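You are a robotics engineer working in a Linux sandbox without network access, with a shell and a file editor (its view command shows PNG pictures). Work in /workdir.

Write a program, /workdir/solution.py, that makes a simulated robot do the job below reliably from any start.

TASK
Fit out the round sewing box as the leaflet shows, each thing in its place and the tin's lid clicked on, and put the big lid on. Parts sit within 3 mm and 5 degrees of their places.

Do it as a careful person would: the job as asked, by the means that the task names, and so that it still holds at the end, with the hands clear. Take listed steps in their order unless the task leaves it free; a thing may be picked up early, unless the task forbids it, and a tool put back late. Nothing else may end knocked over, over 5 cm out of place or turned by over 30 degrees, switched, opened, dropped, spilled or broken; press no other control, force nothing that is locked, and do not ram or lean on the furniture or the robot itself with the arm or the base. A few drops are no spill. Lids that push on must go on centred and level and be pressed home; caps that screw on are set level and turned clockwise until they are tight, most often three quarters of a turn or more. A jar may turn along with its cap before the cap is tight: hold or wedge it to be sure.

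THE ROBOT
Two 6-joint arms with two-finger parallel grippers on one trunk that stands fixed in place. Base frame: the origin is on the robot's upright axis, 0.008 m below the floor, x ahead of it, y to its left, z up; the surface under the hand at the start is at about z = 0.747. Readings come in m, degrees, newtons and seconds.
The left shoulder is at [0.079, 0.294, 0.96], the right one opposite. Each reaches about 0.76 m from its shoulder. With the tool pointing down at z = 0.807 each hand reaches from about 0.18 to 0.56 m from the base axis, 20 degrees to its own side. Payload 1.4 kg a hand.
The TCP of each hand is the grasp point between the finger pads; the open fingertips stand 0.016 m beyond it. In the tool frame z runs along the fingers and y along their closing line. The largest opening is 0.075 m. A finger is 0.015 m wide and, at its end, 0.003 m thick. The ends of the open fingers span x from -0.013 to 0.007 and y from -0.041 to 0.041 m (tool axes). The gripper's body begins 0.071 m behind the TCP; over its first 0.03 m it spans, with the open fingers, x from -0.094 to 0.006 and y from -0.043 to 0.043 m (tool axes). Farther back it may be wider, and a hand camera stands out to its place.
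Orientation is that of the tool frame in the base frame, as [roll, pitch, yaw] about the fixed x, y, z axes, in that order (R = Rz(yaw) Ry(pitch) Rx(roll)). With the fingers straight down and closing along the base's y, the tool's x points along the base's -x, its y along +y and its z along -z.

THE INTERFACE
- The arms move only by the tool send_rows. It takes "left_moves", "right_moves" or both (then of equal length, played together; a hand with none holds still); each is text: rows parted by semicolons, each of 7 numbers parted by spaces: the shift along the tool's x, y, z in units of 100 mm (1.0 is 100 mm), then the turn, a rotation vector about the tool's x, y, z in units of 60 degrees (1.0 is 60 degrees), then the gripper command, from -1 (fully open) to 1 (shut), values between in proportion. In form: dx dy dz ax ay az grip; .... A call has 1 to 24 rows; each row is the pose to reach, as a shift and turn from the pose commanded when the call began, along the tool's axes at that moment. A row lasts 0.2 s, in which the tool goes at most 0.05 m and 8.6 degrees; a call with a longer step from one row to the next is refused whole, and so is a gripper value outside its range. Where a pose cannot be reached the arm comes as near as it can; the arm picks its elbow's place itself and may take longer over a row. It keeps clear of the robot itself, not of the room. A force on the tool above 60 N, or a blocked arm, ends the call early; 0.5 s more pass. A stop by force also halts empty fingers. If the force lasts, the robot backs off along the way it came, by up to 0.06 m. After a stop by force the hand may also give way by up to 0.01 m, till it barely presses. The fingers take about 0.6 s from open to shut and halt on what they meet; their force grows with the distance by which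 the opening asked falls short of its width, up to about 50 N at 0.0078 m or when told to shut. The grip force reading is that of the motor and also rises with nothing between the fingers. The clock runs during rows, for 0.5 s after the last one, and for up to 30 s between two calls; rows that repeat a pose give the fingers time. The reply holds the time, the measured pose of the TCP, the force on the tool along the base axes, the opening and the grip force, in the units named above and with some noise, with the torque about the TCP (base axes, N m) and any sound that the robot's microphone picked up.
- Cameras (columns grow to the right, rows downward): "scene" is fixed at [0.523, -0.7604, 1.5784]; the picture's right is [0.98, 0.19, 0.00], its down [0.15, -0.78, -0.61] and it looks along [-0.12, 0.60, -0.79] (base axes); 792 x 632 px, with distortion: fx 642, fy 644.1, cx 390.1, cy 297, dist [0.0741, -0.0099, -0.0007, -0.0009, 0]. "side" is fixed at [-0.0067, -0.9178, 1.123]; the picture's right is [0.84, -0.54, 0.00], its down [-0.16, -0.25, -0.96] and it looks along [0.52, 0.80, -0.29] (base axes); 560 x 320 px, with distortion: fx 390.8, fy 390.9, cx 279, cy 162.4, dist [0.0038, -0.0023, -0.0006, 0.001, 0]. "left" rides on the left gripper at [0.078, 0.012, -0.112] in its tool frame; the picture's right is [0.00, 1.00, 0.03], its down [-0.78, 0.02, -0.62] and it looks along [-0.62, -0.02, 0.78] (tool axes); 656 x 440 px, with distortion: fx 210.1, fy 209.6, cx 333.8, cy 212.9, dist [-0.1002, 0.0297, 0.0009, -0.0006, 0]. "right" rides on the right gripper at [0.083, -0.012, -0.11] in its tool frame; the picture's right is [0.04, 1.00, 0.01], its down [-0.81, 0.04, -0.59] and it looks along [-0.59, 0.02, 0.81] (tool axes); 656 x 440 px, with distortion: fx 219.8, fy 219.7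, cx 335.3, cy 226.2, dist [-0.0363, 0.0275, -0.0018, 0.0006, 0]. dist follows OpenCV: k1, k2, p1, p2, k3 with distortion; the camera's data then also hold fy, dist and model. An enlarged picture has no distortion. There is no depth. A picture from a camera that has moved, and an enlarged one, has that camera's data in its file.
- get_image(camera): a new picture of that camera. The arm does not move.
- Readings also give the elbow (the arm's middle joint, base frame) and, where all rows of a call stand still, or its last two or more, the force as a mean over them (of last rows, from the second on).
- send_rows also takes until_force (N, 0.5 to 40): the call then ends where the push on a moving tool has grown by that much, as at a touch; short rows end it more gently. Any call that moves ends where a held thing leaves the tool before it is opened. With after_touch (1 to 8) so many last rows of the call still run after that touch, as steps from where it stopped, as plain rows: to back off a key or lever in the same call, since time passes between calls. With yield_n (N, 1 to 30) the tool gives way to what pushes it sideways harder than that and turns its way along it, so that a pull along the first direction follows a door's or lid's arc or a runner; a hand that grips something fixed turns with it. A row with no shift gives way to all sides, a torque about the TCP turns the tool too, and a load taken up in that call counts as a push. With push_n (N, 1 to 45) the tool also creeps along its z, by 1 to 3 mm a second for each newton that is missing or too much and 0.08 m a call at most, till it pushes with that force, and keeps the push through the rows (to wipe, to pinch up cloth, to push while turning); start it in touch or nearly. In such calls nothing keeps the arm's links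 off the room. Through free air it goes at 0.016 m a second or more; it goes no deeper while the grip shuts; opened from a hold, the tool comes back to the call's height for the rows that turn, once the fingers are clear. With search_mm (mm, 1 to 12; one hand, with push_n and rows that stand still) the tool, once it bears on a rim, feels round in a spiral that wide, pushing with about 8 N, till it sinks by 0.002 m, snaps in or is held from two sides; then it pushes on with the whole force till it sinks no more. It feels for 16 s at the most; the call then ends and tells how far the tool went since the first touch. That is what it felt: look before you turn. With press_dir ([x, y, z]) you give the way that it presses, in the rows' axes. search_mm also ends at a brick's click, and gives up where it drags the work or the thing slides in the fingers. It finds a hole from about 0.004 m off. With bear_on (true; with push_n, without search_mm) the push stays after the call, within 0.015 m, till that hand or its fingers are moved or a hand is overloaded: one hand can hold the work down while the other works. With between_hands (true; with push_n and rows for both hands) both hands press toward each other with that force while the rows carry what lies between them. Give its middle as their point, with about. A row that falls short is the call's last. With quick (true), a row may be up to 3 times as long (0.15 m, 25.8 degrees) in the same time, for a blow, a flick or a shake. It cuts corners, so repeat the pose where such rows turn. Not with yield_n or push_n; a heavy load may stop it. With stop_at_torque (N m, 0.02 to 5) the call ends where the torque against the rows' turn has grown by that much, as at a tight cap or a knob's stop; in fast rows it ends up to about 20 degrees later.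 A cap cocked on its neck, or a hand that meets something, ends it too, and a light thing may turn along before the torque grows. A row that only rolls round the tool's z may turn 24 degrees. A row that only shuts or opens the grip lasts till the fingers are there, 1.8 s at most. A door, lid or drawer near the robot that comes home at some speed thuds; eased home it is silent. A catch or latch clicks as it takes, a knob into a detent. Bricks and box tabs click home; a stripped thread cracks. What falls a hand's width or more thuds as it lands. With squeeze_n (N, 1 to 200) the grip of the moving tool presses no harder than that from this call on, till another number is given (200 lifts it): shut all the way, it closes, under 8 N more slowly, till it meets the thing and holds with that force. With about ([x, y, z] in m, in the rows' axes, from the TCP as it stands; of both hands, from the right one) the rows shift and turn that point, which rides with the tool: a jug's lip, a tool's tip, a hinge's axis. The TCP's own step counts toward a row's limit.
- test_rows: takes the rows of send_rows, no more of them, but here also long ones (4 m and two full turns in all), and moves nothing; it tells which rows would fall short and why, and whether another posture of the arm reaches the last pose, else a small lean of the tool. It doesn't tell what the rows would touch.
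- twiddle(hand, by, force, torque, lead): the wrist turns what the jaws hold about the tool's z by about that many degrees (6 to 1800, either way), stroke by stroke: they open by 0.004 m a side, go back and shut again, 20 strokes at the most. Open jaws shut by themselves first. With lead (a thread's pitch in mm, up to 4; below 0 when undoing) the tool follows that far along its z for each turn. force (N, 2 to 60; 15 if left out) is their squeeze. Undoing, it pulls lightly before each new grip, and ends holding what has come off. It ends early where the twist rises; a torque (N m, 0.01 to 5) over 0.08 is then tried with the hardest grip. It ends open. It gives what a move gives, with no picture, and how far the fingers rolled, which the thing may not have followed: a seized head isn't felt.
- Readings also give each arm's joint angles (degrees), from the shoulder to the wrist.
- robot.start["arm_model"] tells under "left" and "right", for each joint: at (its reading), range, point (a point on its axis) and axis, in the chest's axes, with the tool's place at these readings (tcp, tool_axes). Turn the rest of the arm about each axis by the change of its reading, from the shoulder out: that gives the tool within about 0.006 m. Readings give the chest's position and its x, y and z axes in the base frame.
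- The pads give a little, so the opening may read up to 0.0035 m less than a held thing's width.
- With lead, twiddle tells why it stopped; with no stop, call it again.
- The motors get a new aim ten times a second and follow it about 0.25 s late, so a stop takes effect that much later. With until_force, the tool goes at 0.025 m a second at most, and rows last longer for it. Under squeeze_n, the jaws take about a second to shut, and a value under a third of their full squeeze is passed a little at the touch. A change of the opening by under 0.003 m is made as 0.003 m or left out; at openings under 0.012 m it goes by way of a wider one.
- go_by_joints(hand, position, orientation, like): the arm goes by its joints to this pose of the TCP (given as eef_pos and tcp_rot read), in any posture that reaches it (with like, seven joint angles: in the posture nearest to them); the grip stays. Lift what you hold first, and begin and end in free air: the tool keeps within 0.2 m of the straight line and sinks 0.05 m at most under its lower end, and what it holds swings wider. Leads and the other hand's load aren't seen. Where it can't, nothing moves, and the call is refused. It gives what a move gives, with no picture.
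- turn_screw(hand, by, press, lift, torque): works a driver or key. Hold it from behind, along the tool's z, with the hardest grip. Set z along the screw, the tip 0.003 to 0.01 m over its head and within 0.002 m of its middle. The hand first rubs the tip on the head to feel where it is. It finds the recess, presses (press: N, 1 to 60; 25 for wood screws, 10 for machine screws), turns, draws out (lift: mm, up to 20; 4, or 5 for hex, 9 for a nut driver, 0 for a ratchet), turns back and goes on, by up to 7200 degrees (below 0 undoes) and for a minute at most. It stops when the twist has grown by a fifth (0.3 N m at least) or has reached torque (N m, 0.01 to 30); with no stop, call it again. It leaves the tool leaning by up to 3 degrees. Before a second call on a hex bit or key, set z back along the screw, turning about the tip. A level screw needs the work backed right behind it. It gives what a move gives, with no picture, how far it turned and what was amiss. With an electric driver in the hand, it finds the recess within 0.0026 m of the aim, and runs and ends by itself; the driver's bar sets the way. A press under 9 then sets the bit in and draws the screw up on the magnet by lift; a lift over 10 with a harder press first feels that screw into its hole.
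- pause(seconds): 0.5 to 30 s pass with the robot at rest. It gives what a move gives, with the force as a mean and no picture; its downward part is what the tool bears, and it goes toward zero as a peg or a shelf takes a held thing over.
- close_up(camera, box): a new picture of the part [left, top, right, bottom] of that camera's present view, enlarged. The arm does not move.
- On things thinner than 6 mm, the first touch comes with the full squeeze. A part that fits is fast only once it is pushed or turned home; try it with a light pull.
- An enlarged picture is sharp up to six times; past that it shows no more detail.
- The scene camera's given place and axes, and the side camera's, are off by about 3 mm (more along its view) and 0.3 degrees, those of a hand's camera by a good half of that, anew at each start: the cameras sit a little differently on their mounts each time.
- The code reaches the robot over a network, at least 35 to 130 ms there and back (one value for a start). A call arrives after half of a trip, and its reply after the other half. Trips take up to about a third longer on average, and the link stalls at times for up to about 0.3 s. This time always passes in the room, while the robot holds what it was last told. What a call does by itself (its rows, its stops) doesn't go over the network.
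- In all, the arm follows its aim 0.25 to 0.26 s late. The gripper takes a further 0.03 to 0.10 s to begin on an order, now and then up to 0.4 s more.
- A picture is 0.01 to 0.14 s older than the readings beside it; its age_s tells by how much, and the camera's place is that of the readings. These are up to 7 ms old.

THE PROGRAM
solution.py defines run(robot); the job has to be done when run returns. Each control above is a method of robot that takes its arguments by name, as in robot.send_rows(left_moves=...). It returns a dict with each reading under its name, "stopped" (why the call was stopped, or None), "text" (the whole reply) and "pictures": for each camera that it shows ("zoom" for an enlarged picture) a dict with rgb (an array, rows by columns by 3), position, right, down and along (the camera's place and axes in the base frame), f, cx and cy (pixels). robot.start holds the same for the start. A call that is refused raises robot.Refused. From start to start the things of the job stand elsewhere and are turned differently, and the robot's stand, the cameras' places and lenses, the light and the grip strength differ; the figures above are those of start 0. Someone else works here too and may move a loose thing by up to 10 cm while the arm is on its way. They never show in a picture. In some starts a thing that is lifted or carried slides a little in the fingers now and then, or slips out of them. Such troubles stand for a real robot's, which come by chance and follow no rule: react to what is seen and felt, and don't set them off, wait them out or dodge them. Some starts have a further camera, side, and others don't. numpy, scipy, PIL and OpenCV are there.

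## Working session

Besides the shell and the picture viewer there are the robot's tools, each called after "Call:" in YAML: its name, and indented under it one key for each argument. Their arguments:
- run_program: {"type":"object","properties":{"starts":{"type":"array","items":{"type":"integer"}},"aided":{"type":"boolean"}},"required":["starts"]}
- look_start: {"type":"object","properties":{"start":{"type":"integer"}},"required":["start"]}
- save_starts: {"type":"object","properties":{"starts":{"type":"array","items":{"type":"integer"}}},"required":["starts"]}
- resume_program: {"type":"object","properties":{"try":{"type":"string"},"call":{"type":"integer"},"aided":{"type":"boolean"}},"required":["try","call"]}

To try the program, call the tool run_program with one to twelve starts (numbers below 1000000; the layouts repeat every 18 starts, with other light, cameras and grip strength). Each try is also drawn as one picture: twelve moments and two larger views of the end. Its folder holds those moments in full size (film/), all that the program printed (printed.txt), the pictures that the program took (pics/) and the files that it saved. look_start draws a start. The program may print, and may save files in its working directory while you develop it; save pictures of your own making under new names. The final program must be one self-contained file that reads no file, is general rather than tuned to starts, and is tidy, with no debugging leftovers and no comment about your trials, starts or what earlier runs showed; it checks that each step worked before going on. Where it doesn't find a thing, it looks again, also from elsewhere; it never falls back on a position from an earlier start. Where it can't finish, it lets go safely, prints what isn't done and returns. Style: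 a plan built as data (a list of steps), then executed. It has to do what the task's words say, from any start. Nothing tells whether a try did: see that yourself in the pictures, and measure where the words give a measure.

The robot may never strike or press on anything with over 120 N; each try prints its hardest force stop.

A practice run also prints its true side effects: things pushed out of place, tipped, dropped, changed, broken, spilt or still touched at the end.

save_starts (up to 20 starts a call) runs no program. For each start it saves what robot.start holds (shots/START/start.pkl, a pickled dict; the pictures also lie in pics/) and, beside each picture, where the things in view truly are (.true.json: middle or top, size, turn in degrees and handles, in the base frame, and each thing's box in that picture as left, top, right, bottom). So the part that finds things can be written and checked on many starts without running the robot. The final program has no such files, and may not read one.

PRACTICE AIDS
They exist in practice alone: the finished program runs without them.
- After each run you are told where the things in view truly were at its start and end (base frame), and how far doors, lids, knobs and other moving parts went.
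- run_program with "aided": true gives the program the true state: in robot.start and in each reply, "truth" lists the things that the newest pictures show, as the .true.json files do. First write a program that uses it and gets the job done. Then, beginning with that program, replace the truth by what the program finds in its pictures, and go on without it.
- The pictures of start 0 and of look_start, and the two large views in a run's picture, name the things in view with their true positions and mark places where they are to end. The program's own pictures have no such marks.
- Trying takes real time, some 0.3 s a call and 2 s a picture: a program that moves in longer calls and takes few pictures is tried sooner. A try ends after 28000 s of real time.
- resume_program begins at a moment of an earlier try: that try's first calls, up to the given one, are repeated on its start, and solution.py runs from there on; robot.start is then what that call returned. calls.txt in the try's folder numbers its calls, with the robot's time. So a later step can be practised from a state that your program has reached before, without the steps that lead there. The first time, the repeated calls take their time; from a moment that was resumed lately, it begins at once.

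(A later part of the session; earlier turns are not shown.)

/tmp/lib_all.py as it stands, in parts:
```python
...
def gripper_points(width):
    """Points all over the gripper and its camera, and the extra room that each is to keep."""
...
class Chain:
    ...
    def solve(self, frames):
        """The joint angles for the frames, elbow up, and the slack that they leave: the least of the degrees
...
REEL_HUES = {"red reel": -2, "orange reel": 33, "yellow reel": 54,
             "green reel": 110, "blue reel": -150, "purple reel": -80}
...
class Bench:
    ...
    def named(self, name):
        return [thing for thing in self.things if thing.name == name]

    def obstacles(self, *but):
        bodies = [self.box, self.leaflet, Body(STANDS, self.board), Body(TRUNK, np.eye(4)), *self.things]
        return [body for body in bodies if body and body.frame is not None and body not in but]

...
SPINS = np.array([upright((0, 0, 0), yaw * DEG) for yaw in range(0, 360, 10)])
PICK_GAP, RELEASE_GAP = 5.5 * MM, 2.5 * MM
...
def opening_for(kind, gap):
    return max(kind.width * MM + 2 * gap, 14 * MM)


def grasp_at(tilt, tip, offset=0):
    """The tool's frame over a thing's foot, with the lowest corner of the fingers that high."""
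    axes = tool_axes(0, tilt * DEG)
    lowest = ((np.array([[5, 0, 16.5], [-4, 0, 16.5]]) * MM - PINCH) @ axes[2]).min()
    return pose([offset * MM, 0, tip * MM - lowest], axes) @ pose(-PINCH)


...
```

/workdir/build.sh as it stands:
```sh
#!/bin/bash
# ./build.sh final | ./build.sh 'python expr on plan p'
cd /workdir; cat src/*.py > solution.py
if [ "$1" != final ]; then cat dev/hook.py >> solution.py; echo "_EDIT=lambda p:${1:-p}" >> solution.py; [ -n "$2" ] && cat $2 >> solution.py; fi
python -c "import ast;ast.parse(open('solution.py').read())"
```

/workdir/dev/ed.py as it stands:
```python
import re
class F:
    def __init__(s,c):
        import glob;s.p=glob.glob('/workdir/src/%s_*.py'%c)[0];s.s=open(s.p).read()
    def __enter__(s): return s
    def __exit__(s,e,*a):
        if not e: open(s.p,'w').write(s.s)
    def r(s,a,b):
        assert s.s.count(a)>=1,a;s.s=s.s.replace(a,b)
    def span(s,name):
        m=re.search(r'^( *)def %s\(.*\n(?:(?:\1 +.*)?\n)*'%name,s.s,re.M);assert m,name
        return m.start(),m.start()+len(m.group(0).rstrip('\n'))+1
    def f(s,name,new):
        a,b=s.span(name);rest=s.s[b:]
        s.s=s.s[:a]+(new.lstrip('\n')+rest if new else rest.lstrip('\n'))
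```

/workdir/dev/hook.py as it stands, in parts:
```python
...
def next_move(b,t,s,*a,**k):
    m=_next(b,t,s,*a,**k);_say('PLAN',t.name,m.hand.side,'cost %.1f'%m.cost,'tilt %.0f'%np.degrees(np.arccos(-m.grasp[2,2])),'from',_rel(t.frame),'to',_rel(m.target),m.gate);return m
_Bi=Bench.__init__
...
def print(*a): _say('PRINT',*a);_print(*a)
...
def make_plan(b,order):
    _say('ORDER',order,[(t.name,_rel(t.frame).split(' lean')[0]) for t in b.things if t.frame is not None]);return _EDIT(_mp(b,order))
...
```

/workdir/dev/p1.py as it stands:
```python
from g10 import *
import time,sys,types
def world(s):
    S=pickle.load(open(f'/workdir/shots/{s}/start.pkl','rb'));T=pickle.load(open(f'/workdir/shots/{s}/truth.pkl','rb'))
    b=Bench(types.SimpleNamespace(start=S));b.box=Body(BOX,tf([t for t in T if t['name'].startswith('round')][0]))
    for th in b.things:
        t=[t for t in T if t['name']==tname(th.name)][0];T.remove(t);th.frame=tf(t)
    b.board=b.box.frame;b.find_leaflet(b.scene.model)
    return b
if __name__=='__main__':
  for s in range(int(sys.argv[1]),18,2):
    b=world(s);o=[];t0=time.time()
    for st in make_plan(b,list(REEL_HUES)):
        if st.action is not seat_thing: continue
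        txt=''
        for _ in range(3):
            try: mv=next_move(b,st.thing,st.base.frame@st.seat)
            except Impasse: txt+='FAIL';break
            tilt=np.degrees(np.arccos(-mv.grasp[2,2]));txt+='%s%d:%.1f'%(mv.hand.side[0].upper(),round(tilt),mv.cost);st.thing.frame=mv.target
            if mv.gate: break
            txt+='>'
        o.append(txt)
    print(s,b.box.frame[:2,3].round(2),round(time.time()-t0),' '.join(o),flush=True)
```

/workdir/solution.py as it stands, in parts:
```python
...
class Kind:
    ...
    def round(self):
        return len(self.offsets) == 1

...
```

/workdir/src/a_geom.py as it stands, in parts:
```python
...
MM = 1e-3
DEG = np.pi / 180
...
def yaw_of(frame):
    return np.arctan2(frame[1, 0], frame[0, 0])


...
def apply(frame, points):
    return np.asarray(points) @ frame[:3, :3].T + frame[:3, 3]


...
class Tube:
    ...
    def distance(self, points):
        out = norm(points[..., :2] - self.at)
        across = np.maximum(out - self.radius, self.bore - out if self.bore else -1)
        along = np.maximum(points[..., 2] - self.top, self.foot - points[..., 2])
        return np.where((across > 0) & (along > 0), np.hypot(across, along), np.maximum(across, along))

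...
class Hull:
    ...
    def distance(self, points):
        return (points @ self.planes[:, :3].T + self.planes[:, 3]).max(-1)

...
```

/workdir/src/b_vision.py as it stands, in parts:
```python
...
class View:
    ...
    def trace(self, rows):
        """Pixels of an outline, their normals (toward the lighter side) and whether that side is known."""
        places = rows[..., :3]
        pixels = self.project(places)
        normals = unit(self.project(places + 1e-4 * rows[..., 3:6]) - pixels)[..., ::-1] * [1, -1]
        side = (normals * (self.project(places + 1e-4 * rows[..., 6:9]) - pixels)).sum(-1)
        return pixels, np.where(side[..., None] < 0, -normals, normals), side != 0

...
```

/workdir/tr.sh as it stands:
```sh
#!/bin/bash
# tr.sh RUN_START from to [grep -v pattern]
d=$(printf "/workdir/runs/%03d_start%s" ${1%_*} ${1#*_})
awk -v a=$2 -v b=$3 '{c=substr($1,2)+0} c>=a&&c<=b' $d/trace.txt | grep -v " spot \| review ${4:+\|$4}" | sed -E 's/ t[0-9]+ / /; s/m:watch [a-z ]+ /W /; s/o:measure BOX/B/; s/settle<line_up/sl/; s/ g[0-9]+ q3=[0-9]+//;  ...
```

```bash
cd /workdir; sed -i 's/np.arccos(-mv.grasp\[2,2\])/np.arccos(min(1,-mv.grasp[2,2]))/' dev/p1.py; sed -i 's/np.arccos(-m.grasp\[2,2\])/np.arccos(min(1,-m.grasp[2,2]))/' dev/hook.py; cat > dev/p2.py <<'E'
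from p1 import *
def diag(s,name,k=0,tilts=(14,20,25,30,34,38,42,46)):
    b=world(s);th=b.named(name)[k]
    for st in make_plan(b,list(REEL_HUES)):
        if st.thing is th: break
        st.thing.frame=st.base.frame@st.seat
    P,ex=gripper_points(opening_for(th.kind,PICK_GAP))
    for h in b.hands:
      for t in tilts:
        g=grasp_at(t,th.kind.tips[-1],th.kind.offsets[-1]);o=[]
        for sp in SPINS:
            T=th.frame@sp@g;sl=h.chain.solve(T)[1];p=apply(T,P);D=np.array([x.distance(p) for x in b.obstacles(th)]);i,j=np.unravel_index(D.argmin(),D.shape)
            o.append((min(D.min()/MM,sl),round(D.min()/MM,1),round(float(sl)),round(yaw_of(th.frame@sp)/DEG),(P[j]/MM).round().tolist(),getattr(b.obstacles(th)[i],'name',i)))
        if max(o)[0]>-25: print(s,name,h.side,t,*max(o)[1:])
if __name__=='__main__':
    diag(2,'thimble',1);diag(3,'tin lid');diag(13,'tin lid');diag(15,'tin lid')
E
./py p2.py
```

```text
2 thimble left 34 -1.0 -21 -34 [7.0, -19.0, -17.0] 0
2 thimble left 38 -1.6 -4 -34 [-1.0, -20.0, -23.0] 0
2 thimble left 42 -1.7 4 -54 [1.0, -19.0, -17.0] 0
2 thimble left 46 -1.5 5 -4 [97.0, 0.0, -94.0] teal divider
2 thimble right 20 -0.9 -10 26 [7.0, 20.0, -23.0] 0
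2 thimble right 25 2.1 4 -4 [7.0, 14.0, -30.0] 0
2 thimble right 30 -0.5 24 -4 [7.0, 14.0, -30.0] 0
2 thimble right 34 -0.9 50 26 [7.0, 19.0, -17.0] 0
2 thimble right 38 -0.9 56 46 [7.0, 14.0, -23.0] 0
2 thimble right 42 -1.4 61 16 [-1.0, 20.0, -23.0] 0
2 thimble right 46 -1.4 63 16 [7.0, 14.0, -17.0] 0
3 tin lid left 42 16.0 -21 -30 [8.0, -57.0, -47.0] 0
3 tin lid left 46 15.5 -6 -30 [8.0, -57.0, -47.0] 0
3 tin lid right 30 10.2 -23 20 [97.0, 0.0, -94.0] red reel
3 tin lid right 34 0.7 -7 20 [97.0, 0.0, -94.0] red reel
3 tin lid right 38 1.2 0 0 [97.0, -26.0, -94.0] cream divider
3 tin lid right 42 7.1 3 -10 [97.0, -26.0, -94.0] 0
3 tin lid right 46 7.2 16 -10 [97.0, -26.0, -94.0] 0
13 tin lid left 30 -1.7 -21 -23 [7.0, -42.0, -23.0] 0
13 tin lid left 34 -1.2 -4 -23 [7.0, -42.0, -23.0] 0
13 tin lid left 38 -1.2 1 7 [-4.0, -48.0, -36.0] 0
13 tin lid left 42 3.8 3 -53 [-6.0, -52.0, -42.0] 0
13 tin lid left 46 4.3 16 -53 [-15.0, -48.0, -36.0] 0
15 tin lid left 30 25.1 -16 -26 [8.0, -57.0, -47.0] 0
15 tin lid left 34 24.1 0 -26 [8.0, -57.0, -47.0] 0
15 tin lid left 38 23.5 17 -26 [8.0, -57.0, -47.0] 0
15 tin lid left 42 30.1 31 -36 [8.0, -57.0, -47.0] 0
15 tin lid left 46 37.5 39 -46 [-9.0, -57.0, -47.0] 0
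15 tin lid right 30 1.9 -21 24 [97.0, 26.0, -94.0] 0
15 tin lid right 34 0.7 -4 24 [97.0, 0.0, -94.0] red reel
15 tin lid right 38 0.6 11 34 [97.0, 26.0, -94.0] red reel
15 tin lid right 42 15.6 3 -6 [97.0, -26.0, -94.0] 0
15 tin lid right 46 15.6 15 -6 [64.0, -26.0, -94.0] 0
```

```bash
cd /workdir; ./py - <<'E'
from ed import F
with F('h') as e:
    e.r("TILTS = (0, 8, 14, 20, 25, 30, 34, 38, 42)","TILTS = (0, 8, 14, 20, 24, 27, 30, 34, 38, 42, 46)")
with F('e') as e:
    e.r("(7, 11), 13","(7, 11, 13.5), 13")
E
rm -rf runs/00[2-8]*/pics; ./build.sh; cat > sm.sh <<'E'
#!/bin/bash
# sm.sh RUN : events of each try
for d in /workdir/runs/$(printf %03d $1)_start*; do echo "== ${d##*/}"; grep -E "PRINT|TEXT${2:+|$2}" $d/trace.txt | grep -v "heard: snap\|fitted out" | sed -E 's/ lean\[[^]]*\]//g; s/ yaw[-0-9.]*//g; s/ t[0-9]+ / /' | cut -c1-${W:-150}; done
E
chmod +x sm.sh
```

```text
(no output)
```

Call:
run_program:
  starts: [2,3,4,5,7,9,11,13,26]
  aided: true

```text
start 2: the program ran to its end; ended at 699 s after 694 calls; force stops 0; side effects: none; picture: runs/009_start2/film.png
truly, at the start (base frame, m): cream divider middle [0.443, 0.279, 0.767], turned -162.0 degrees; teal divider middle [0.452, 0.328, 0.767], turned -174.0 degrees; red cotton reel middle [0.482, 0.222, 0.767], turned -124.0 degrees; orange cotton reel middle [0.492, 0.113, 0.767], turned -86.0 degrees; yellow cotton reel middle [0.362, 0.052, 0.767], turned 148.0 degrees; purple cotton reel middle [0.365, 0.207, 0.767], turned 1.0 degrees; blue cotton reel middle [0.403, 0.188, 0.767], turned -90.0 degrees; green cotton reel middle [0.343, 0.118, 0.767], turned 21.0 degrees; thimble middle [0.442, 0.09, 0.76], turned -171.0 degrees; thimble middle [0.598, -0.073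, 0.76], turned -84.0 degrees; pincushion middle [0.569, 0.249, 0.767], turned 7.0 degrees; button tin middle [0.58, 0.127, 0.763], turned 177.0 degrees; sewing box lid middle [0.544, -0.341, 0.769], turned -84.0 degrees; button tin lid middle [0.612, 0.046, 0.755], turned 168.0 degrees; round sewing box middle [0.466, -0.063, 0.775], turned -84.0 degrees; sewing project board middle [0.49, -0.06, 0.749], turned -84.0 degrees
truly, at the end (base frame, m): cream divider middle [0.466, -0.063, 0.773], turned 95.0 degrees; teal divider middle [0.466, -0.063, 0.773], turned -175.0 degrees; red cotton reel middle [0.481, 0.006, 0.773], turned -103.0 degrees; orange cotton reel middle [0.511, -0.008, 0.773], turned -86.0 degrees; yellow cotton reel middle [0.531, -0.035, 0.773], turned 118.0 degrees; purple cotton reel middle [0.535, -0.078, 0.773], turned 11.0 degrees; blue cotton reel middle [0.52, -0.108, 0.773], turned -110.0 degrees; green cotton reel middle [0.493, -0.128, 0.773], turned -27.0 degrees; thimble middle [0.387, -0.052, 0.766], turned 6.0 degrees; pincushion middle [0.424, -0.028, 0.773], turned -33.0 degrees; button tin middle [0.427, -0.11, 0.769], turned 127.0 degrees; sewing box lid middle [0.466, -0.064, 0.809], turned -55.0 degrees; button tin lid middle [0.427, -0.11, 0.781], turned 157.0 degrees
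The box is fitted out and closed.
calls 694 pics 342 sim 699 real 1043 cpu 115

start 3: the program ran to its end; ended at 705 s after 722 calls; force stops 0; side effects: none; picture: runs/009_start3/film.png
truly, at the start (base frame, m): cream divider middle [0.565, 0.197, 0.773], turned 174.0 degrees; teal divider middle [0.561, 0.171, 0.773], turned 174.0 degrees; red cotton reel middle [0.493, 0.075, 0.773], turned -131.0 degrees; orange cotton reel middle [0.55, 0.118, 0.773], turned -93.0 degrees; yellow cotton reel middle [0.453, -0.024, 0.773], turned -94.0 degrees; purple cotton reel middle [0.494, 0.129, 0.773], turned 159.0 degrees; blue cotton reel middle [0.416, 0.118, 0.773], turned 95.0 degrees; green cotton reel middle [0.553, 0.022, 0.773], turned -83.0 degrees; thimble middle [0.413, 0.04, 0.766], turned 150.0 degrees; thimble middle [0.505, -0.03, 0.766], turned -48.0 degrees; pincushion middle [0.605, 0.111, 0.773], turned -42.0 degrees; button tin middle [0.661, 0.054, 0.769], turned -178.0 degrees; sewing box lid middle [0.412, -0.446, 0.775], turned 82.0 degrees; button tin lid middle [0.655, -0.052, 0.76], turned -20.0 degrees; round sewing box middle [0.5, -0.169, 0.781], turned -96.0 degrees; sewing project board middle [0.525, -0.172, 0.755], turned -96.0 degrees
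truly, at the end (base frame, m): cream divider middle [0.501, -0.169, 0.779], turned -96.0 degrees; teal divider middle [0.501, -0.169, 0.779], turned 174.0 degrees; red cotton reel middle [0.53, -0.104, 0.779], turned 179.0 degrees; orange cotton reel middle [0.556, -0.124, 0.779], turned -173.0 degrees; yellow cotton reel middle [0.57, -0.153, 0.779], turned -34.0 degrees; purple cotton reel middle [0.565, -0.197, 0.779], turned 178.0 degrees; blue cotton reel middle [0.546, -0.224, 0.779], turned 74.0 degrees; green cotton reel middle [0.516, -0.239, 0.779], turned -123.0 degrees; thimble middle [0.425, -0.142, 0.772], turned -178.0 degrees; thimble middle [0.491, -0.091, 0.772], turned 3.0 degrees; pincushion middle [0.467, -0.126, 0.779], turned -73.0 degrees; button tin middle [0.454, -0.208, 0.775], turned 132.0 degrees; sewing box lid middle [0.5, -0.17, 0.815], turned 122.0 degrees; button tin lid middle [0.454, -0.208, 0.786], turned -73.0 degrees
The box is fitted out and closed.
calls 722 pics 360 sim 705 real 1051 cpu 99

start 4: the program ran to its end; ended at 738 s after 708 calls; force stops 0; side effects: none; picture: runs/009_start4/film.png
truly, at the start (base frame, m): cream divider middle [0.442, 0.24, 0.77], turned 5.0 degrees; teal divider middle [0.438, 0.284, 0.771], turned 5.0 degrees; red cotton reel middle [0.444, 0.189, 0.77], turned 130.0 degrees; orange cotton reel middle [0.467, 0.03, 0.77], turned 62.0 degrees; yellow cotton reel middle [0.332, 0.153, 0.77], turned -94.0 degrees; green cotton reel middle [0.383, 0.143, 0.77], turned -174.0 degrees; blue cotton reel middle [0.474, 0.126, 0.77], turned 79.0 degrees; purple cotton reel middle [0.402, 0.038, 0.77], turned -35.0 degrees; thimble middle [0.493, 0.054, 0.763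], turned 44.0 degrees; thimble middle [0.593, -0.186, 0.763], turned -133.0 degrees; pincushion middle [0.524, 0.192, 0.77], turned -180.0 degrees; button tin middle [0.525, 0.103, 0.766], turned 88.0 degrees; sewing box lid middle [0.415, -0.386, 0.772], turned 140.0 degrees; button tin lid middle [0.571, 0.023, 0.758], turned -47.0 degrees; round sewing box middle [0.449, -0.106, 0.778], turned -85.0 degrees; sewing project board middle [0.474, -0.104, 0.752], turned -85.0 degrees
truly, at the end (base frame, m): cream divider middle [0.45, -0.105, 0.776], turned -85.0 degrees; teal divider middle [0.45, -0.105, 0.776], turned 6.0 degrees; red cotton reel middle [0.465, -0.037, 0.776], turned 150.0 degrees; orange cotton reel middle [0.494, -0.051, 0.776], turned 112.0 degrees; yellow cotton reel middle [0.514, -0.077, 0.776], turned -65.0 degrees; green cotton reel middle [0.519, -0.121, 0.776], turned -142.0 degrees; blue cotton reel middle [0.505, -0.151, 0.776], turned 70.0 degrees; purple cotton reel middle [0.478, -0.171, 0.776], turned -56.0 degrees; thimble middle [0.424, -0.03, 0.769], turned -118.0 degrees; pincushion middle [0.408, -0.071, 0.776], turned 151.0 degrees; button tin middle [0.411, -0.151, 0.772], turned 48.0 degrees; sewing box lid middle [0.449, -0.107, 0.812], turned -179.0 degrees; button tin lid middle [0.411, -0.151, 0.784], turned -66.0 degrees
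The box is fitted out and closed.
calls 708 pics 352 sim 738 real 1090 cpu 92

start 5: the program ran to its end; ended at 701 s after 699 calls; force stops 0; side effects: none; picture: runs/009_start5/film.png
truly, at the start (base frame, m): cream divider middle [0.415, 0.237, 0.775], turned 174.0 degrees; teal divider middle [0.41, 0.193, 0.775], turned 174.0 degrees; red cotton reel middle [0.336, 0.132, 0.775], turned -53.0 degrees; orange cotton reel middle [0.358, 0.055, 0.775], turned -132.0 degrees; yellow cotton reel middle [0.316, 0.005, 0.775], turned 40.0 degrees; purple cotton reel middle [0.388, 0.013, 0.775], turned 19.0 degrees; blue cotton reel middle [0.4, 0.153, 0.775], turned 126.0 degrees; green cotton reel middle [0.291, 0.145, 0.775], turned 55.0 degrees; thimble middle [0.293, 0.09, 0.768], turned 146.0 degrees; thimble middle [0.408, 0.046, 0.768], turned 84.0 degrees; pincushion middle [0.477, 0.123, 0.775], turned 35.0 degrees; button tin middle [0.482, 0.049, 0.771], turned -44.0 degrees; sewing box lid middle [0.241, -0.421, 0.777], turned 152.0 degrees; button tin lid middle [0.497, -0.074, 0.762], turned -164.0 degrees; round sewing box middle [0.35, -0.148, 0.783], turned -96.0 degrees; sewing project board middle [0.375, -0.151, 0.757], turned -96.0 degrees
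truly, at the end (base frame, m): cream divider middle [0.351, -0.148, 0.781], turned 84.0 degrees; teal divider middle [0.352, -0.148, 0.781], turned 174.0 degrees; red cotton reel middle [0.379, -0.083, 0.781], turned -23.0 degrees; orange cotton reel middle [0.406, -0.103, 0.781], turned -131.0 degrees; yellow cotton reel middle [0.421, -0.132, 0.781], turned 60.0 degrees; purple cotton reel middle [0.416, -0.175, 0.781], turned 49.0 degrees; blue cotton reel middle [0.397, -0.202, 0.781], turned 96.0 degrees; green cotton reel middle [0.366, -0.216, 0.781], turned -16.0 degrees; thimble middle [0.277, -0.121, 0.774], turned 156.0 degrees; thimble middle [0.34, -0.068, 0.774], turned 44.0 degrees; pincushion middle [0.317, -0.106, 0.781], turned 5.0 degrees; button tin middle [0.304, -0.186, 0.777], turned -83.0 degrees; sewing box lid middle [0.351, -0.148, 0.817], turned -148.0 degrees; button tin lid middle [0.304, -0.186, 0.788], turned -163.0 degrees
orange reel onto its peg: no longer where it was: green reel
The box is fitted out and closed.
calls 699 pics 349 sim 701 real 1094 cpu 93

start 7: the program ran to its end; ended at 785 s after 762 calls; force stops 0; side effects: none; picture: runs/009_start7/film.png
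truly, at the start (base frame, m): cream divider middle [0.505, 0.348, 0.761], turned 2.0 degrees; teal divider middle [0.504, 0.393, 0.761], turned 2.0 degrees; red cotton reel middle [0.527, 0.278, 0.761], turned -114.0 degrees; orange cotton reel middle [0.429, 0.287, 0.761], turned -46.0 degrees; yellow cotton reel middle [0.474, 0.317, 0.761], turned -15.0 degrees; green cotton reel middle [0.647, 0.046, 0.761], turned 104.0 degrees; blue cotton reel middle [0.51, 0.148, 0.761], turned 15.0 degrees; purple cotton reel middle [0.421, 0.205, 0.761], turned -46.0 degrees; thimble middle [0.558, 0.187, 0.754], turned -144.0 degrees; thimble middle [0.366, 0.234, 0.754], turned -154.0 degrees; pincushion middle [0.587, 0.298, 0.761], turned -39.0 degrees; button tin middle [0.592, 0.224, 0.757], turned -134.0 degrees; sewing box lid middle [0.521, -0.259, 0.763], turned 23.0 degrees; button tin lid middle [0.627, 0.109, 0.748], turned 156.0 degrees; round sewing box middle [0.49, 0.002, 0.769], turned -88.0 degrees; sewing project board middle [0.515, 0.003, 0.743], turned -88.0 degrees
truly, at the end (base frame, m): cream divider middle [0.491, 0.001, 0.767], turned -88.0 degrees; teal divider middle [0.491, 0.001, 0.767], turned 2.0 degrees; red cotton reel middle [0.511, 0.069, 0.767], turned -114.0 degrees; orange cotton reel middle [0.54, 0.053, 0.767], turned -69.0 degrees; yellow cotton reel middle [0.558, 0.024, 0.767], turned -85.0 degrees; green cotton reel middle [0.558, -0.02, 0.767], turned 64.0 degrees; purple cotton reel middle [0.515, -0.066, 0.767], turned -48.0 degrees; thimble middle [0.471, 0.077, 0.76], turned -130.0 degrees; thimble middle [0.413, 0.018, 0.76], turned 118.0 degrees; pincushion middle [0.452, 0.039, 0.767], turned -79.0 degrees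; button tin middle [0.45, -0.043, 0.763], turned -174.0 degrees; sewing box lid middle [0.491, 0.001, 0.803], turned 53.0 degrees; button tin lid middle [0.45, -0.043, 0.774], turned 165.0 degrees
teal divider across it: no longer where it was: thimble
purple reel onto its peg: the left arm stopped: stopped in row 5 (left hand): the held thing left the tool; the commanded pose is now the measured one
purple reel onto its peg: no longer where it was: purple reel
The box is fitted out and closed.
calls 762 pics 370 sim 785 real 1090 cpu 115

start 9: the program ran to its end; ended at 357 s after 356 calls; force stops 0; side effects: none; picture: runs/009_start9/film.png
truly, at the start (base frame, m): cream divider middle [0.539, 0.384, 0.773], turned 179.0 degrees; teal divider middle [0.539, 0.339, 0.773], turned 179.0 degrees; red cotton reel middle [0.513, 0.224, 0.773], turned 130.0 degrees; orange cotton reel middle [0.402, 0.259, 0.773], turned 156.0 degrees; yellow cotton reel middle [0.563, 0.228, 0.773], turned -157.0 degrees; purple cotton reel middle [0.536, 0.291, 0.773], turned -160.0 degrees; blue cotton reel middle [0.412, 0.158, 0.773], turned -2.0 degrees; green cotton reel middle [0.473, 0.3, 0.773], turned 115.0 degrees; thimble middle [0.412, 0.213, 0.766], turned -80.0 degrees; thimble middle [0.485, 0.141, 0.766], turned -155.0 degrees; pincushion middle [0.6, 0.278, 0.773], turned 108.0 degrees; button tin middle [0.626, 0.19, 0.769], turned -149.0 degrees; sewing box lid middle [0.459, -0.292, 0.775], turned -78.0 degrees; button tin lid middle [0.634, 0.1, 0.76], turned 121.0 degrees; round sewing box middle [0.509, -0.005, 0.781], turned -91.0 degrees; sewing project board middle [0.534, -0.006, 0.755], turned -91.0 degrees
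truly, at the end (base frame, m): cream divider middle [0.509, -0.007, 0.779], turned 89.0 degrees; teal divider middle [0.51, -0.007, 0.779], turned 179.0 degrees; red cotton reel middle [0.532, 0.061, 0.779], turned 142.0 degrees; orange cotton reel middle [0.56, 0.042, 0.779], turned 136.0 degrees; yellow cotton reel middle [0.577, 0.014, 0.779], turned 153.0 degrees; purple cotton reel middle [0.577, -0.03, 0.779], turned 150.0 degrees; blue cotton reel middle [0.412, 0.158, 0.773], turned -2.0 degrees; green cotton reel middle [0.473, 0.3, 0.773], turned 115.0 degrees; thimble middle [0.412, 0.213, 0.766], turned -80.0 degrees; thimble middle [0.485, 0.141, 0.766], turned -155.0 degrees; pincushion middle [0.6, 0.278, 0.773], turned 108.0 degrees; button tin middle [0.626, 0.19, 0.769], turned -149.0 degrees; sewing box lid middle [0.459, -0.292, 0.775], turned -78.0 degrees; button tin lid middle [0.634, 0.1, 0.76], turned 121.0 degrees
yellow reel onto its peg: no longer where it was: thimble
Stopped: not found: purple reel
Not done: purple reel onto its peg; blue reel onto its peg; green reel onto its peg; thimble 1 onto its stub; thimble 2 onto its stub; pincushion into its ring; tin into its ring; tin's lid onto the tin; tin's lid clicked on; big lid onto the box
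calls 356 pics 188 sim 357 real 592 cpu 55

start 11: the program ran to its end; ended at 531 s after 466 calls; force stops 0; side effects: none; picture: runs/009_start11/film.png
truly, at the start (base frame, m): cream divider middle [0.38, 0.366, 0.775], turned 21.0 degrees; teal divider middle [0.376, 0.317, 0.775], turned -175.0 degrees; red cotton reel middle [0.411, 0.12, 0.775], turned -5.0 degrees; orange cotton reel middle [0.435, 0.2, 0.775], turned -40.0 degrees; yellow cotton reel middle [0.394, 0.272, 0.775], turned -88.0 degrees; purple cotton reel middle [0.356, 0.253, 0.775], turned 133.0 degrees; blue cotton reel middle [0.252, 0.088, 0.775], turned -78.0 degrees; green cotton reel middle [0.304, 0.275, 0.775], turned 100.0 degrees; thimble middle [0.287, 0.182, 0.768], turned -177.0 degrees; thimble middle [0.369, 0.132, 0.768], turned 92.0 degrees; pincushion middle [0.455, 0.248, 0.775], turned -87.0 degrees; button tin middle [0.493, 0.194, 0.771], turned -90.0 degrees; sewing box lid middle [0.362, -0.34, 0.777], turned 145.0 degrees; button tin lid middle [0.509, 0.106, 0.763], turned 88.0 degrees; round sewing box middle [0.381, -0.029, 0.783], turned -85.0 degrees; sewing project board middle [0.406, -0.026, 0.757], turned -85.0 degrees
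truly, at the end (base frame, m): cream divider middle [0.381, -0.029, 0.781], turned -85.0 degrees; teal divider middle [0.382, -0.029, 0.781], turned -175.0 degrees; red cotton reel middle [0.398, 0.04, 0.781], turned 25.0 degrees; orange cotton reel middle [0.427, 0.026, 0.781], turned -61.0 degrees; yellow cotton reel middle [0.446, -0.001, 0.781], turned -168.0 degrees; purple cotton reel middle [0.451, -0.045, 0.781], turned 54.0 degrees; blue cotton reel middle [0.436, -0.075, 0.781], turned -110.0 degrees; green cotton reel middle [0.41, -0.094, 0.781], turned 150.0 degrees; thimble middle [0.292, 0.18, 0.768], turned -127.0 degrees; thimble middle [0.356, 0.047, 0.774], turned 52.0 degrees; pincushion middle [0.455, 0.248, 0.775], turned -87.0 degrees; button tin middle [0.493, 0.194, 0.771], turned -90.0 degrees; sewing box lid middle [0.362, -0.34, 0.777], turned 145.0 degrees; button tin lid middle [0.509, 0.106, 0.763], turned 88.0 degrees
thimble 2 onto its stub: the left arm stopped: stopped in row 6 (left hand): the held thing left the tool; the commanded pose is now the measured one
thimble 2 onto its stub: no longer where it was: thimble
thimble 2 onto its stub: the left arm stopped: stopped in row 9 (left hand): the held thing left the tool; the commanded pose is now the measured one
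thimble 2 onto its stub: no longer where it was: thimble
Stopped: thimble 2 onto its stub didn't succeed
Not done: thimble 2 onto its stub; pincushion into its ring; tin into its ring; tin's lid onto the tin; tin's lid clicked on; big lid onto the box
calls 466 pics 227 sim 531 real 796 cpu 85

start 13: the program ran to its end; ended at 814 s after 856 calls; force stops 0; side effects: none; picture: runs/009_start13/film.png
truly, at the start (base frame, m): cream divider middle [0.535, 0.383, 0.775], turned -174.0 degrees; teal divider middle [0.54, 0.338, 0.775], turned -174.0 degrees; red cotton reel middle [0.525, 0.207, 0.775], turned 144.0 degrees; orange cotton reel middle [0.432, 0.246, 0.775], turned 38.0 degrees; yellow cotton reel middle [0.557, 0.26, 0.775], turned 31.0 degrees; green cotton reel middle [0.494, 0.284, 0.775], turned -3.0 degrees; blue cotton reel middle [0.423, 0.133, 0.775], turned 37.0 degrees; purple cotton reel middle [0.474, 0.116, 0.775], turned 132.0 degrees; thimble middle [0.424, 0.209, 0.768], turned 156.0 degrees; thimble middle [0.549, 0.16, 0.768], turned 20.0 degrees; pincushion middle [0.603, 0.256, 0.775], turned -21.0 degrees; button tin middle [0.592, 0.195, 0.771], turned 24.0 degrees; sewing box lid middle [0.636, -0.291, 0.777], turned 7.0 degrees; button tin lid middle [0.669, 0.098, 0.762], turned 177.0 degrees; round sewing box middle [0.554, -0.007, 0.783], turned -84.0 degrees; sewing project board middle [0.578, -0.005, 0.757], turned -84.0 degrees
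truly, at the end (base frame, m): cream divider middle [0.547, -0.017, 0.781], turned 97.0 degrees; teal divider middle [0.547, -0.018, 0.781], turned -173.0 degrees; red cotton reel middle [0.56, 0.052, 0.781], turned 154.0 degrees; orange cotton reel middle [0.591, 0.038, 0.781], turned 29.0 degrees; yellow cotton reel middle [0.611, 0.012, 0.781], turned -17.0 degrees; green cotton reel middle [0.616, -0.031, 0.781], turned -3.0 degrees; blue cotton reel middle [0.602, -0.061, 0.781], turned 18.0 degrees; purple cotton reel middle [0.577, -0.082, 0.781], turned 108.0 degrees; thimble middle [0.468, -0.008, 0.774], turned 80.0 degrees; thimble middle [0.519, 0.057, 0.774], turned 52.0 degrees; pincushion middle [0.504, 0.016, 0.781], turned -41.0 degrees; button tin middle [0.51, -0.064, 0.777], turned -7.0 degrees; sewing box lid middle [0.636, -0.291, 0.777], turned 7.0 degrees; button tin lid middle [0.526, -0.049, 0.785], turned 148.0 degrees
teal divider across it: no longer where it was: purple reel
tin's lid onto the tin: the tin lid isn't where it was
tin's lid onto the tin: the tin lid doesn't go down
tin's lid onto the tin: the tin lid isn't where it was
Stopped: not found: tin lid
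Not done: tin's lid onto the tin; tin's lid clicked on; big lid onto the box
calls 856 pics 417 sim 814 real 1225 cpu 108

start 26: the program ran to its end; ended at 461 s after 448 calls; force stops 0; side effects: none; picture: runs/009_start26/film.png
truly, at the start (base frame, m): cream divider middle [0.533, 0.128, 0.763], turned 174.0 degrees; teal divider middle [0.538, 0.173, 0.763], turned 174.0 degrees; red cotton reel middle [0.499, 0.011, 0.763], turned 179.0 degrees; orange cotton reel middle [0.499, 0.068, 0.763], turned 142.0 degrees; yellow cotton reel middle [0.56, 0.063, 0.763], turned 75.0 degrees; purple cotton reel middle [0.592, -0.021, 0.763], turned -62.0 degrees; blue cotton reel middle [0.411, -0.012, 0.763], turned -155.0 degrees; green cotton reel middle [0.409, 0.095, 0.763], turned 157.0 degrees; thimble middle [0.614, -0.203, 0.756], turned 111.0 degrees; thimble middle [0.444, -0.052, 0.756], turned 103.0 degrees; pincushion middle [0.61, 0.049, 0.763], turned -156.0 degrees; button tin middle [0.654, -0.042, 0.759], turned 0.0 degrees; sewing box lid middle [0.381, -0.466, 0.765], turned -25.0 degrees; button tin lid middle [0.631, -0.144, 0.75], turned -172.0 degrees; round sewing box middle [0.471, -0.212, 0.771], turned -96.0 degrees; sewing project board middle [0.496, -0.215, 0.745], turned -96.0 degrees
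truly, at the end (base frame, m): cream divider middle [0.471, -0.212, 0.769], turned -96.0 degrees; teal divider middle [0.472, -0.212, 0.769], turned 174.0 degrees; red cotton reel middle [0.5, -0.147, 0.769], turned 135.0 degrees; orange cotton reel middle [0.527, -0.168, 0.769], turned 63.0 degrees; yellow cotton reel middle [0.541, -0.198, 0.769], turned -26.0 degrees; purple cotton reel middle [0.536, -0.241, 0.769], turned -12.0 degrees; blue cotton reel middle [0.427, 0.007, 0.757], turned 170.0 degrees; green cotton reel middle [0.409, 0.095, 0.763], turned 157.0 degrees; thimble middle [0.614, -0.203, 0.756], turned 111.0 degrees; thimble middle [0.444, -0.052, 0.756], turned 103.0 degrees; pincushion middle [0.61, 0.049, 0.763], turned -156.0 degrees; button tin middle [0.654, -0.042, 0.759], turned 0.0 degrees; sewing box lid middle [0.381, -0.466, 0.765], turned -25.0 degrees; button tin lid middle [0.631, -0.144, 0.75], turned -172.0 degrees
cream divider into its guides: no longer where it was: purple reel
teal divider across it: no longer where it was: blue reel
Stopped: not found: blue reel
Not done: blue reel onto its peg; green reel onto its peg; thimble 1 onto its stub; thimble 2 onto its stub; pincushion into its ring; tin into its ring; tin's lid onto the tin; tin's lid clicked on; big lid onto the box
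calls 448 pics 226 sim 461 real 715 cpu 69
```

```bash
cd /workdir; W=110 ./sm.sh 9 | grep -v "TEXT.*held"; c=$(grep -m1 "held thing" runs/009_start7/trace.txt | cut -d' ' -f1 | tr -d c); W=140 ./tr.sh 9_7 $((c-3)) $((c+7)) "BOX\|TEXT\|PRINT"; c=$(grep -m1 "held thing" runs/009_start11/trace.txt | cut -d' ' -f1 | tr -d c); W=140 ./tr.sh 9_11 $((c-2)) $((c+22)) "BOX\|TEXT\|PRINT\|settle"
```

```text
== 009_start11
c439 PRINT thimble 2 onto its stub: the left arm stopped: stopped in row 6 (left hand): the held thing left th
c445 PRINT thimble 2 onto its stub: no longer where it was: thimble
c458 PRINT thimble 2 onto its stub: the left arm stopped: stopped in row 9 (left hand): the held thing left th
c464 PRINT thimble 2 onto its stub: no longer where it was: thimble
c465 PRINT Stopped: thimble 2 onto its stub didn't succeed
c465 PRINT Not done: thimble 2 onto its stub; pincushion into its ring; tin into its ring; tin's lid onto the 
== 009_start13
c101 PRINT teal divider across it: no longer where it was: purple reel
c666 PRINT tin's lid onto the tin: the tin lid isn't where it was
c816 PRINT tin's lid onto the tin: the tin lid doesn't go down
c827 PRINT tin's lid onto the tin: the tin lid isn't where it was
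c855 PRINT Stopped: not found: tin lid
c855 PRINT Not done: tin's lid onto the tin; tin's lid clicked on; big lid onto the box
== 009_start2
== 009_start26
c67 PRINT cream divider into its guides: no longer where it was: purple reel
c140 PRINT teal divider across it: no longer where it was: blue reel
c447 PRINT Stopped: not found: blue reel
c447 PRINT Not done: blue reel onto its peg; green reel onto its peg; thimble 1 onto its stub; thimble 2 onto 
== 009_start3
== 009_start4
== 009_start5
c206 PRINT orange reel onto its peg: no longer where it was: green reel
== 009_start7
c91 PRINT teal divider across it: no longer where it was: thimble
c461 PRINT purple reel onto its peg: the left arm stopped: stopped in row 5 (left hand): the held thing left t
c470 PRINT purple reel onto its peg: no longer where it was: purple reel
== 009_start9
c237 PRINT yellow reel onto its peg: no longer where it was: thimble
c355 PRINT Stopped: not found: purple reel
c355 PRINT Not done: purple reel onto its peg; blue reel onto its peg; green reel onto its peg; thimble 1 onto
c458 l shut<pick [0.4 0.3 1.3] F [2 -1 0] w24.7 tip [-60.6 204.8 30.9] {'squeeze_n': 25}
c459 F469 sight purple reel 0.90/100 [-63.2 205.8 1.2] [0.0 0.0] yaw0.2 d[0.6 0.3 0.5] TRUE[-64 205 0] 0
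c460 l carry<put_down [0.5 0.0 -1.2] F [1 -1 -2] w24.7 [-61.7 205.4 77.9] [0.3 -0.1] yaw0.2 
c461 l travel<carry [-35.0 177.9 -2.1] F [0 0 -0] w0.0 [-9.3 111.1 80.5] [-0.2 0.2] yaw3.5 
c462 l open<let_go [0.2 0.6 -0.2] F [-3 0 -0] w30.9 tip [-6.5 111.0 110.0] 
c463 l let_go<execute [-0.0 0.5 -1.1] F [2 -1 -0] w30.9 tip [-6.5 111.5 138.9] 
c464 l let_go<execute [-0.4 0.5 -0.8] F [3 -1 -0] w30.9 tip [-6.9 112.1 138.1] 
c464 PLAN purple reel right cost 1.9 34 from [-9.3 111.1 80.5] [-0.2 0.2] yaw3.5 to [21.9 -67.5 6.0] lean[0.0 0.0] yaw-40.0 20
c466 l travel<park [0.7 -1.8 0.5] F [0 1 -1] w30.9 tip [-392.0 625.6 205.2] 
c468 r travel<pick [-3.6 -3.5 -2.8] F [-4 -3 0] w36.8 tip [-11.8 108.8 103.7] 
c437 l shut<pick [0.6 -0.6 0.8] F [-1 1 -0] w15.9 tip [-75.6 217.5 16.8] {'squeeze_n': 18}
c438 F417 sight thimble 0.84/78 [-75.0 216.9 0.8] [0.0 0.0] yaw0.2 d[1.1 -0.9 -0.0] TRUE[-75 218 0] 0
c439 l carry<put_down [0.1 -0.3 -26.7] F [2 -1 1] w0.0 [-74.8 216.6 53.6] [0.0 0.1] yaw0.1 
c440 l open<let_go [0.0 0.1 -0.1] F [1 -1 -0] w22.0 tip [-75.4 217.3 69.4] 
c441 l let_go<execute [0.1 0.4 -0.6] F [1 -0 -2] w22.0 tip [-75.2 217.8 98.8] 
c442 l let_go<execute [0.0 0.1 -0.2] F [0 -1 0] w22.0 tip [-75.2 217.9 98.6] 
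c442 PLAN thimble left cost 1.7 20 from [-74.8 216.6 53.6] [0.0 0.1] yaw0.1 to [-76.7 19.1 6.0] lean[0.0 0.0] yaw-70.0 13
c443 l travel<pick [-0.7 -0.1 0.2] F [-2 2 -1] w28.1 tip [-75.8 216.8 84.7] 
c446 l let_go<execute [0.0 0.0 -0.0] F [0 -0 0] w28.1 tip [-76.2 216.9 84.5] 
c446 PLAN thimble left cost 1.7 20 from [-72.5 217.1 0.1] [0.0 0.0] yaw0.0 to [-76.7 19.1 6.0] lean[0.0 0.0] yaw-40.0 13
c447 l travel<pick [0.2 -0.1 0.3] F [-3 1 -0] w28.1 tip [-72.3 217.3 84.8] 
c451 F433 sight thimble 0.83/86 [-73.2 216.9 0.6] [0.0 0.0] yaw0.0 d[0.3 -0.1 0.8] TRUE[-73 217 0] 0
c454 F434 sight thimble 0.83/86 [-73.1 216.4 0.6] [0.0 0.0] yaw0.0 d[0.1 -0.5 -0.0] TRUE[-73 217 0] 0
c456 l shut<pick [0.3 0.0 0.6] F [0 -0 1] w15.9 tip [-73.0 216.6 16.4] {'squeeze_n': 18}
c457 F435 sight thimble 0.85/77 [-72.1 215.6 0.8] [0.0 0.0] yaw0.0 d[1.1 -0.7 0.2] TRUE[-72 216 0] 0
c458 l carry<put_down [0.5 -0.4 -1.1] F [-0 -0 -2] w3.2 [-71.6 215.1 79.0] [0.0 0.1] yaw-0.1 
c459 l open<let_go [0.0 0.3 -0.2] F [0 0 0] w22.0 tip [-72.4 216.5 94.4] 
c460 l let_go<execute [0.0 -0.3 -0.9] F [-0 -0 -3] w22.0 tip [-72.5 216.1 123.4] 
c461 l let_go<execute [0.0 0.1 -0.2] F [-0 -0 -1] w22.0 tip [-72.4 216.2 123.2] 
c461 PLAN thimble left cost 1.7 20 from [-71.6 215.1 79.0] [0.0 0.1] yaw-0.1 to [-76.7 19.1 6.0] lean[0.0 0.0] yaw-70.0 13
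```

```bash
cd /workdir; for d in runs/009_* runs/008_*; do [ -f $d/trace.txt ] && awk -v n=${d#*/} '/PLAN thimble/{t=$9} /shut<pick.*: 18}/{match($0,/tip \[[^]]*\]/);s=substr($0,RSTART,RLENGTH);split(s,a," ");match($0,/ w[0-9.]+/);printf "%s tilt %s tip %s%s",n,t,a[4],substr($0,RSTART,RLENGTH);f=1} f&&/lower</{match($0,/ w[0-9.]+/);printf "->%s; ", substr($0,RSTART,RLENGTH);f=0} END{print ""}' $d/trace.txt; done | sed 's/00._start//g'; W=140 ./tr.sh 9_9 318 331 "BOX"; grep "F.* inspect purple\|m:inspect purple" runs/009_start9/trace.txt | cut -c1-60
```

```text
11 tilt 20 tip 15.7] w16.2-> w16.2; 11 tilt 20 tip 16.8] w15.911 tilt 20 tip 16.4] w15.9
13 tilt 20 tip 15.3] w16.2-> w16.2; 13 tilt 20 tip 15.3] w16.5-> w16.2; 
2 tilt 20 tip 15.6] w16.3-> w16.3; 2 tilt 27 tip 16.4] w16.7-> w16.7; 

3 tilt 34 tip 15.6] w16.6-> w16.6; 3 tilt 8 tip 15.7] w16.0-> w16.0; 
4 tilt 27 tip 17.2] w15.9-> w15.9; 4 tilt 20 tip 15.2] w16.2-> w16.2; 
5 tilt 20 tip 15.6] w16.2-> w16.2; 5 tilt 8 tip 15.2] w16.6-> w16.6; 
7 tilt 20 tip 15.4] w16.4-> w16.3; 7 tilt 20 tip 18.3] w16.0-> w16.0; 

1 tilt 28 tip 13.4] w16.2-> w16.2; 1 tilt 10 tip 13.2] w16.2-> w16.2; 
10 tilt 28 tip 14.7] w16.3-> w16.3; 10 tilt 28 tip 13.8] w16.7-> w16.7; 

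16 tilt 28 tip 16.3] w16.5-> w16.3; 16 tilt 28 tip 14.2] w16.8-> w16.8; 
8 tilt 28 tip 14.5] w16.1-> w16.1; 8 tilt 10 tip 13.9] w16.1-> w16.1; 
c318 l lo [0.1 0.6 2.1] F [-1 -0 2] w24.4 [67.8 -22.0 14.4] [-0.2 0.2] yaw-59.8 
c319 l lo [0.0 0.4 1.2] F [1 -1 2] w24.4 [67.8 -22.2 6.5] [-0.2 0.2] yaw-59.7 
c322 F399 W 0.00/0 [68.6 -22.8 7.3] [-0.2 0.2] yaw-59.7 d[0.0 0.0 0.0] TRUE[68 -22 7] 1
c322 F400 W 0.00/0 [68.6 -22.8 7.3] [-0.2 0.2] yaw-59.7 d[0.0 0.0 0.0] TRUE[68 -22 7] 1
c322 F401 W 0.00/0 [68.6 -22.8 7.3] [-0.2 0.2] yaw-59.7 d[0.0 0.0 0.0] TRUE[68 -22 7] 1
c323 l open<let_go [0.2 -0.1 1.3] F [-3 2 1] w31.2 tip [72.2 -28.4 38.8] 
c324 l let_go<put_down [0.7 0.1 -2.9] F [1 -1 -1] w31.2 tip [72.8 -28.9 68.3] 
c325 l let_go<put_down [0.2 -0.6 -2.5] F [1 -0 -1] w31.2 tip [72.9 -30.0 88.0] 
c328 F404 m:inspect purple reel 0.00/0 [68.6 -22.8 7.3] [-0.2 0.2] yaw-59.7 d[0.0 0.0 0.0] TRUE[68 -22 6] 0
c328 F405 m:inspect purple reel 0.00/0 [68.6 -22.8 7.3] [-0.2 0.2] yaw-59.7 d[0.0 0.0 0.0] TRUE[68 -22 6] 0
c328 F406 m:inspect purple reel 0.00/0 [68.6 -22.8 7.3] [-0.2 0.2] yaw-59.7 d[0.0 0.0 0.0] TRUE[68 -22 6] 0
c330 l travel<park [0.1 -0.8 -1.1] F [1 1 -1] w31.2 tip [-430.9 618.4 184.1] 
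c328 t317 F404 m:inspect purple reel 0.00/0 [68.6 -22.8 7.3]
c328 t317 F405 m:inspect purple reel 0.00/0 [68.6 -22.8 7.3]
c328 t317 F406 m:inspect purple reel 0.00/0 [68.6 -22.8 7.3]
```

```bash
cd /workdir; grep -E "blue reel|PLAN|purple reel" runs/009_start26/trace.txt | awk '{c=substr($1,2)+0} c>25&&c<180' | sed -E 's/ lean\[[^]]*\]//g; s/ t[0-9]+ / /' | cut -c1-140 | head -40
```

```text
c29 ORDER ['red reel', 'orange reel', 'yellow reel', 'purple reel', 'blue reel', 'green reel'] [('big lid', '[-63.0 -260.2 2.0]'), ('teal di
c29 PLAN cream divider left cost 0.2 tilt 14 from [24.8 345.0 -0.3] yaw-0.0 to [-15.0 245.0 0.0] yaw0.0 0
c32 F168 review blue reel 0.90/85 [-81.2 190.6 -0.5] yaw0.0 d[-0.0 -1.2 -0.5] TRUE[-82 192 0] tilt 0
c32 F169 review purple reel 0.93/121 [100.5 201.5 -0.7] yaw0.0 d[0.2 -1.1 -0.7] TRUE[99 203 0] tilt 0
c61 PLAN cream divider right cost 0.5 tilt 20 from [-12.3 239.8 -1.0] yaw-2.9 to [0.0 0.0 6.0] yaw90.0 46
c67 F199 review blue reel 0.94/115 [-81.5 191.6 -0.4] yaw-0.0 d[-0.1 0.8 0.0] TRUE[-82 192 0] tilt 0
c67 F200 review purple reel 0.98/30 [100.8 202.6 -0.7] yaw-0.0 d[0.5 0.9 0.0] TRUE[99 203 0] tilt 0
c67 F201 review purple reel 0.58/84 [100.3 202.4 -0.7] yaw-0.0 d[0.0 0.8 0.0] TRUE[99 203 0] tilt 0
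c67 PRINT cream divider into its guides: no longer where it was: purple reel
c68 PLAN cream divider right cost 0.5 tilt 20 from [-4.8 239.9 -1.7] yaw-3.0 to [0.0 0.0 6.0] yaw90.0 46
c71 F220 review blue reel 0.94/114 [-81.3 191.7 -0.3] yaw-0.0 d[0.1 0.1 0.1] TRUE[-82 192 0] tilt 0
c135 PLAN teal divider left cost 0.2 tilt 14 from [25.8 391.5 -1.1] yaw-0.0 to [-14.9 245.0 -0.0] yaw0.0 0
c140 F259 review blue reel 0.97/14 [-81.0 190.5 -0.1] yaw0.0 d[0.0 -1.0 0.2] TRUE[-82 192 0] tilt 0
c140 F260 review blue reel 0.15/92 [-79.5 189.3 -0.1] yaw0.0 d[1.4 -2.3 0.2] TRUE[-82 192 0] tilt 0
c140 PRINT teal divider across it: no longer where it was: blue reel
c141 PLAN teal divider left cost 0.2 tilt 14 from [25.5 388.1 -2.5] yaw-0.0 to [-14.9 185.0 -0.0] yaw0.0 0
```

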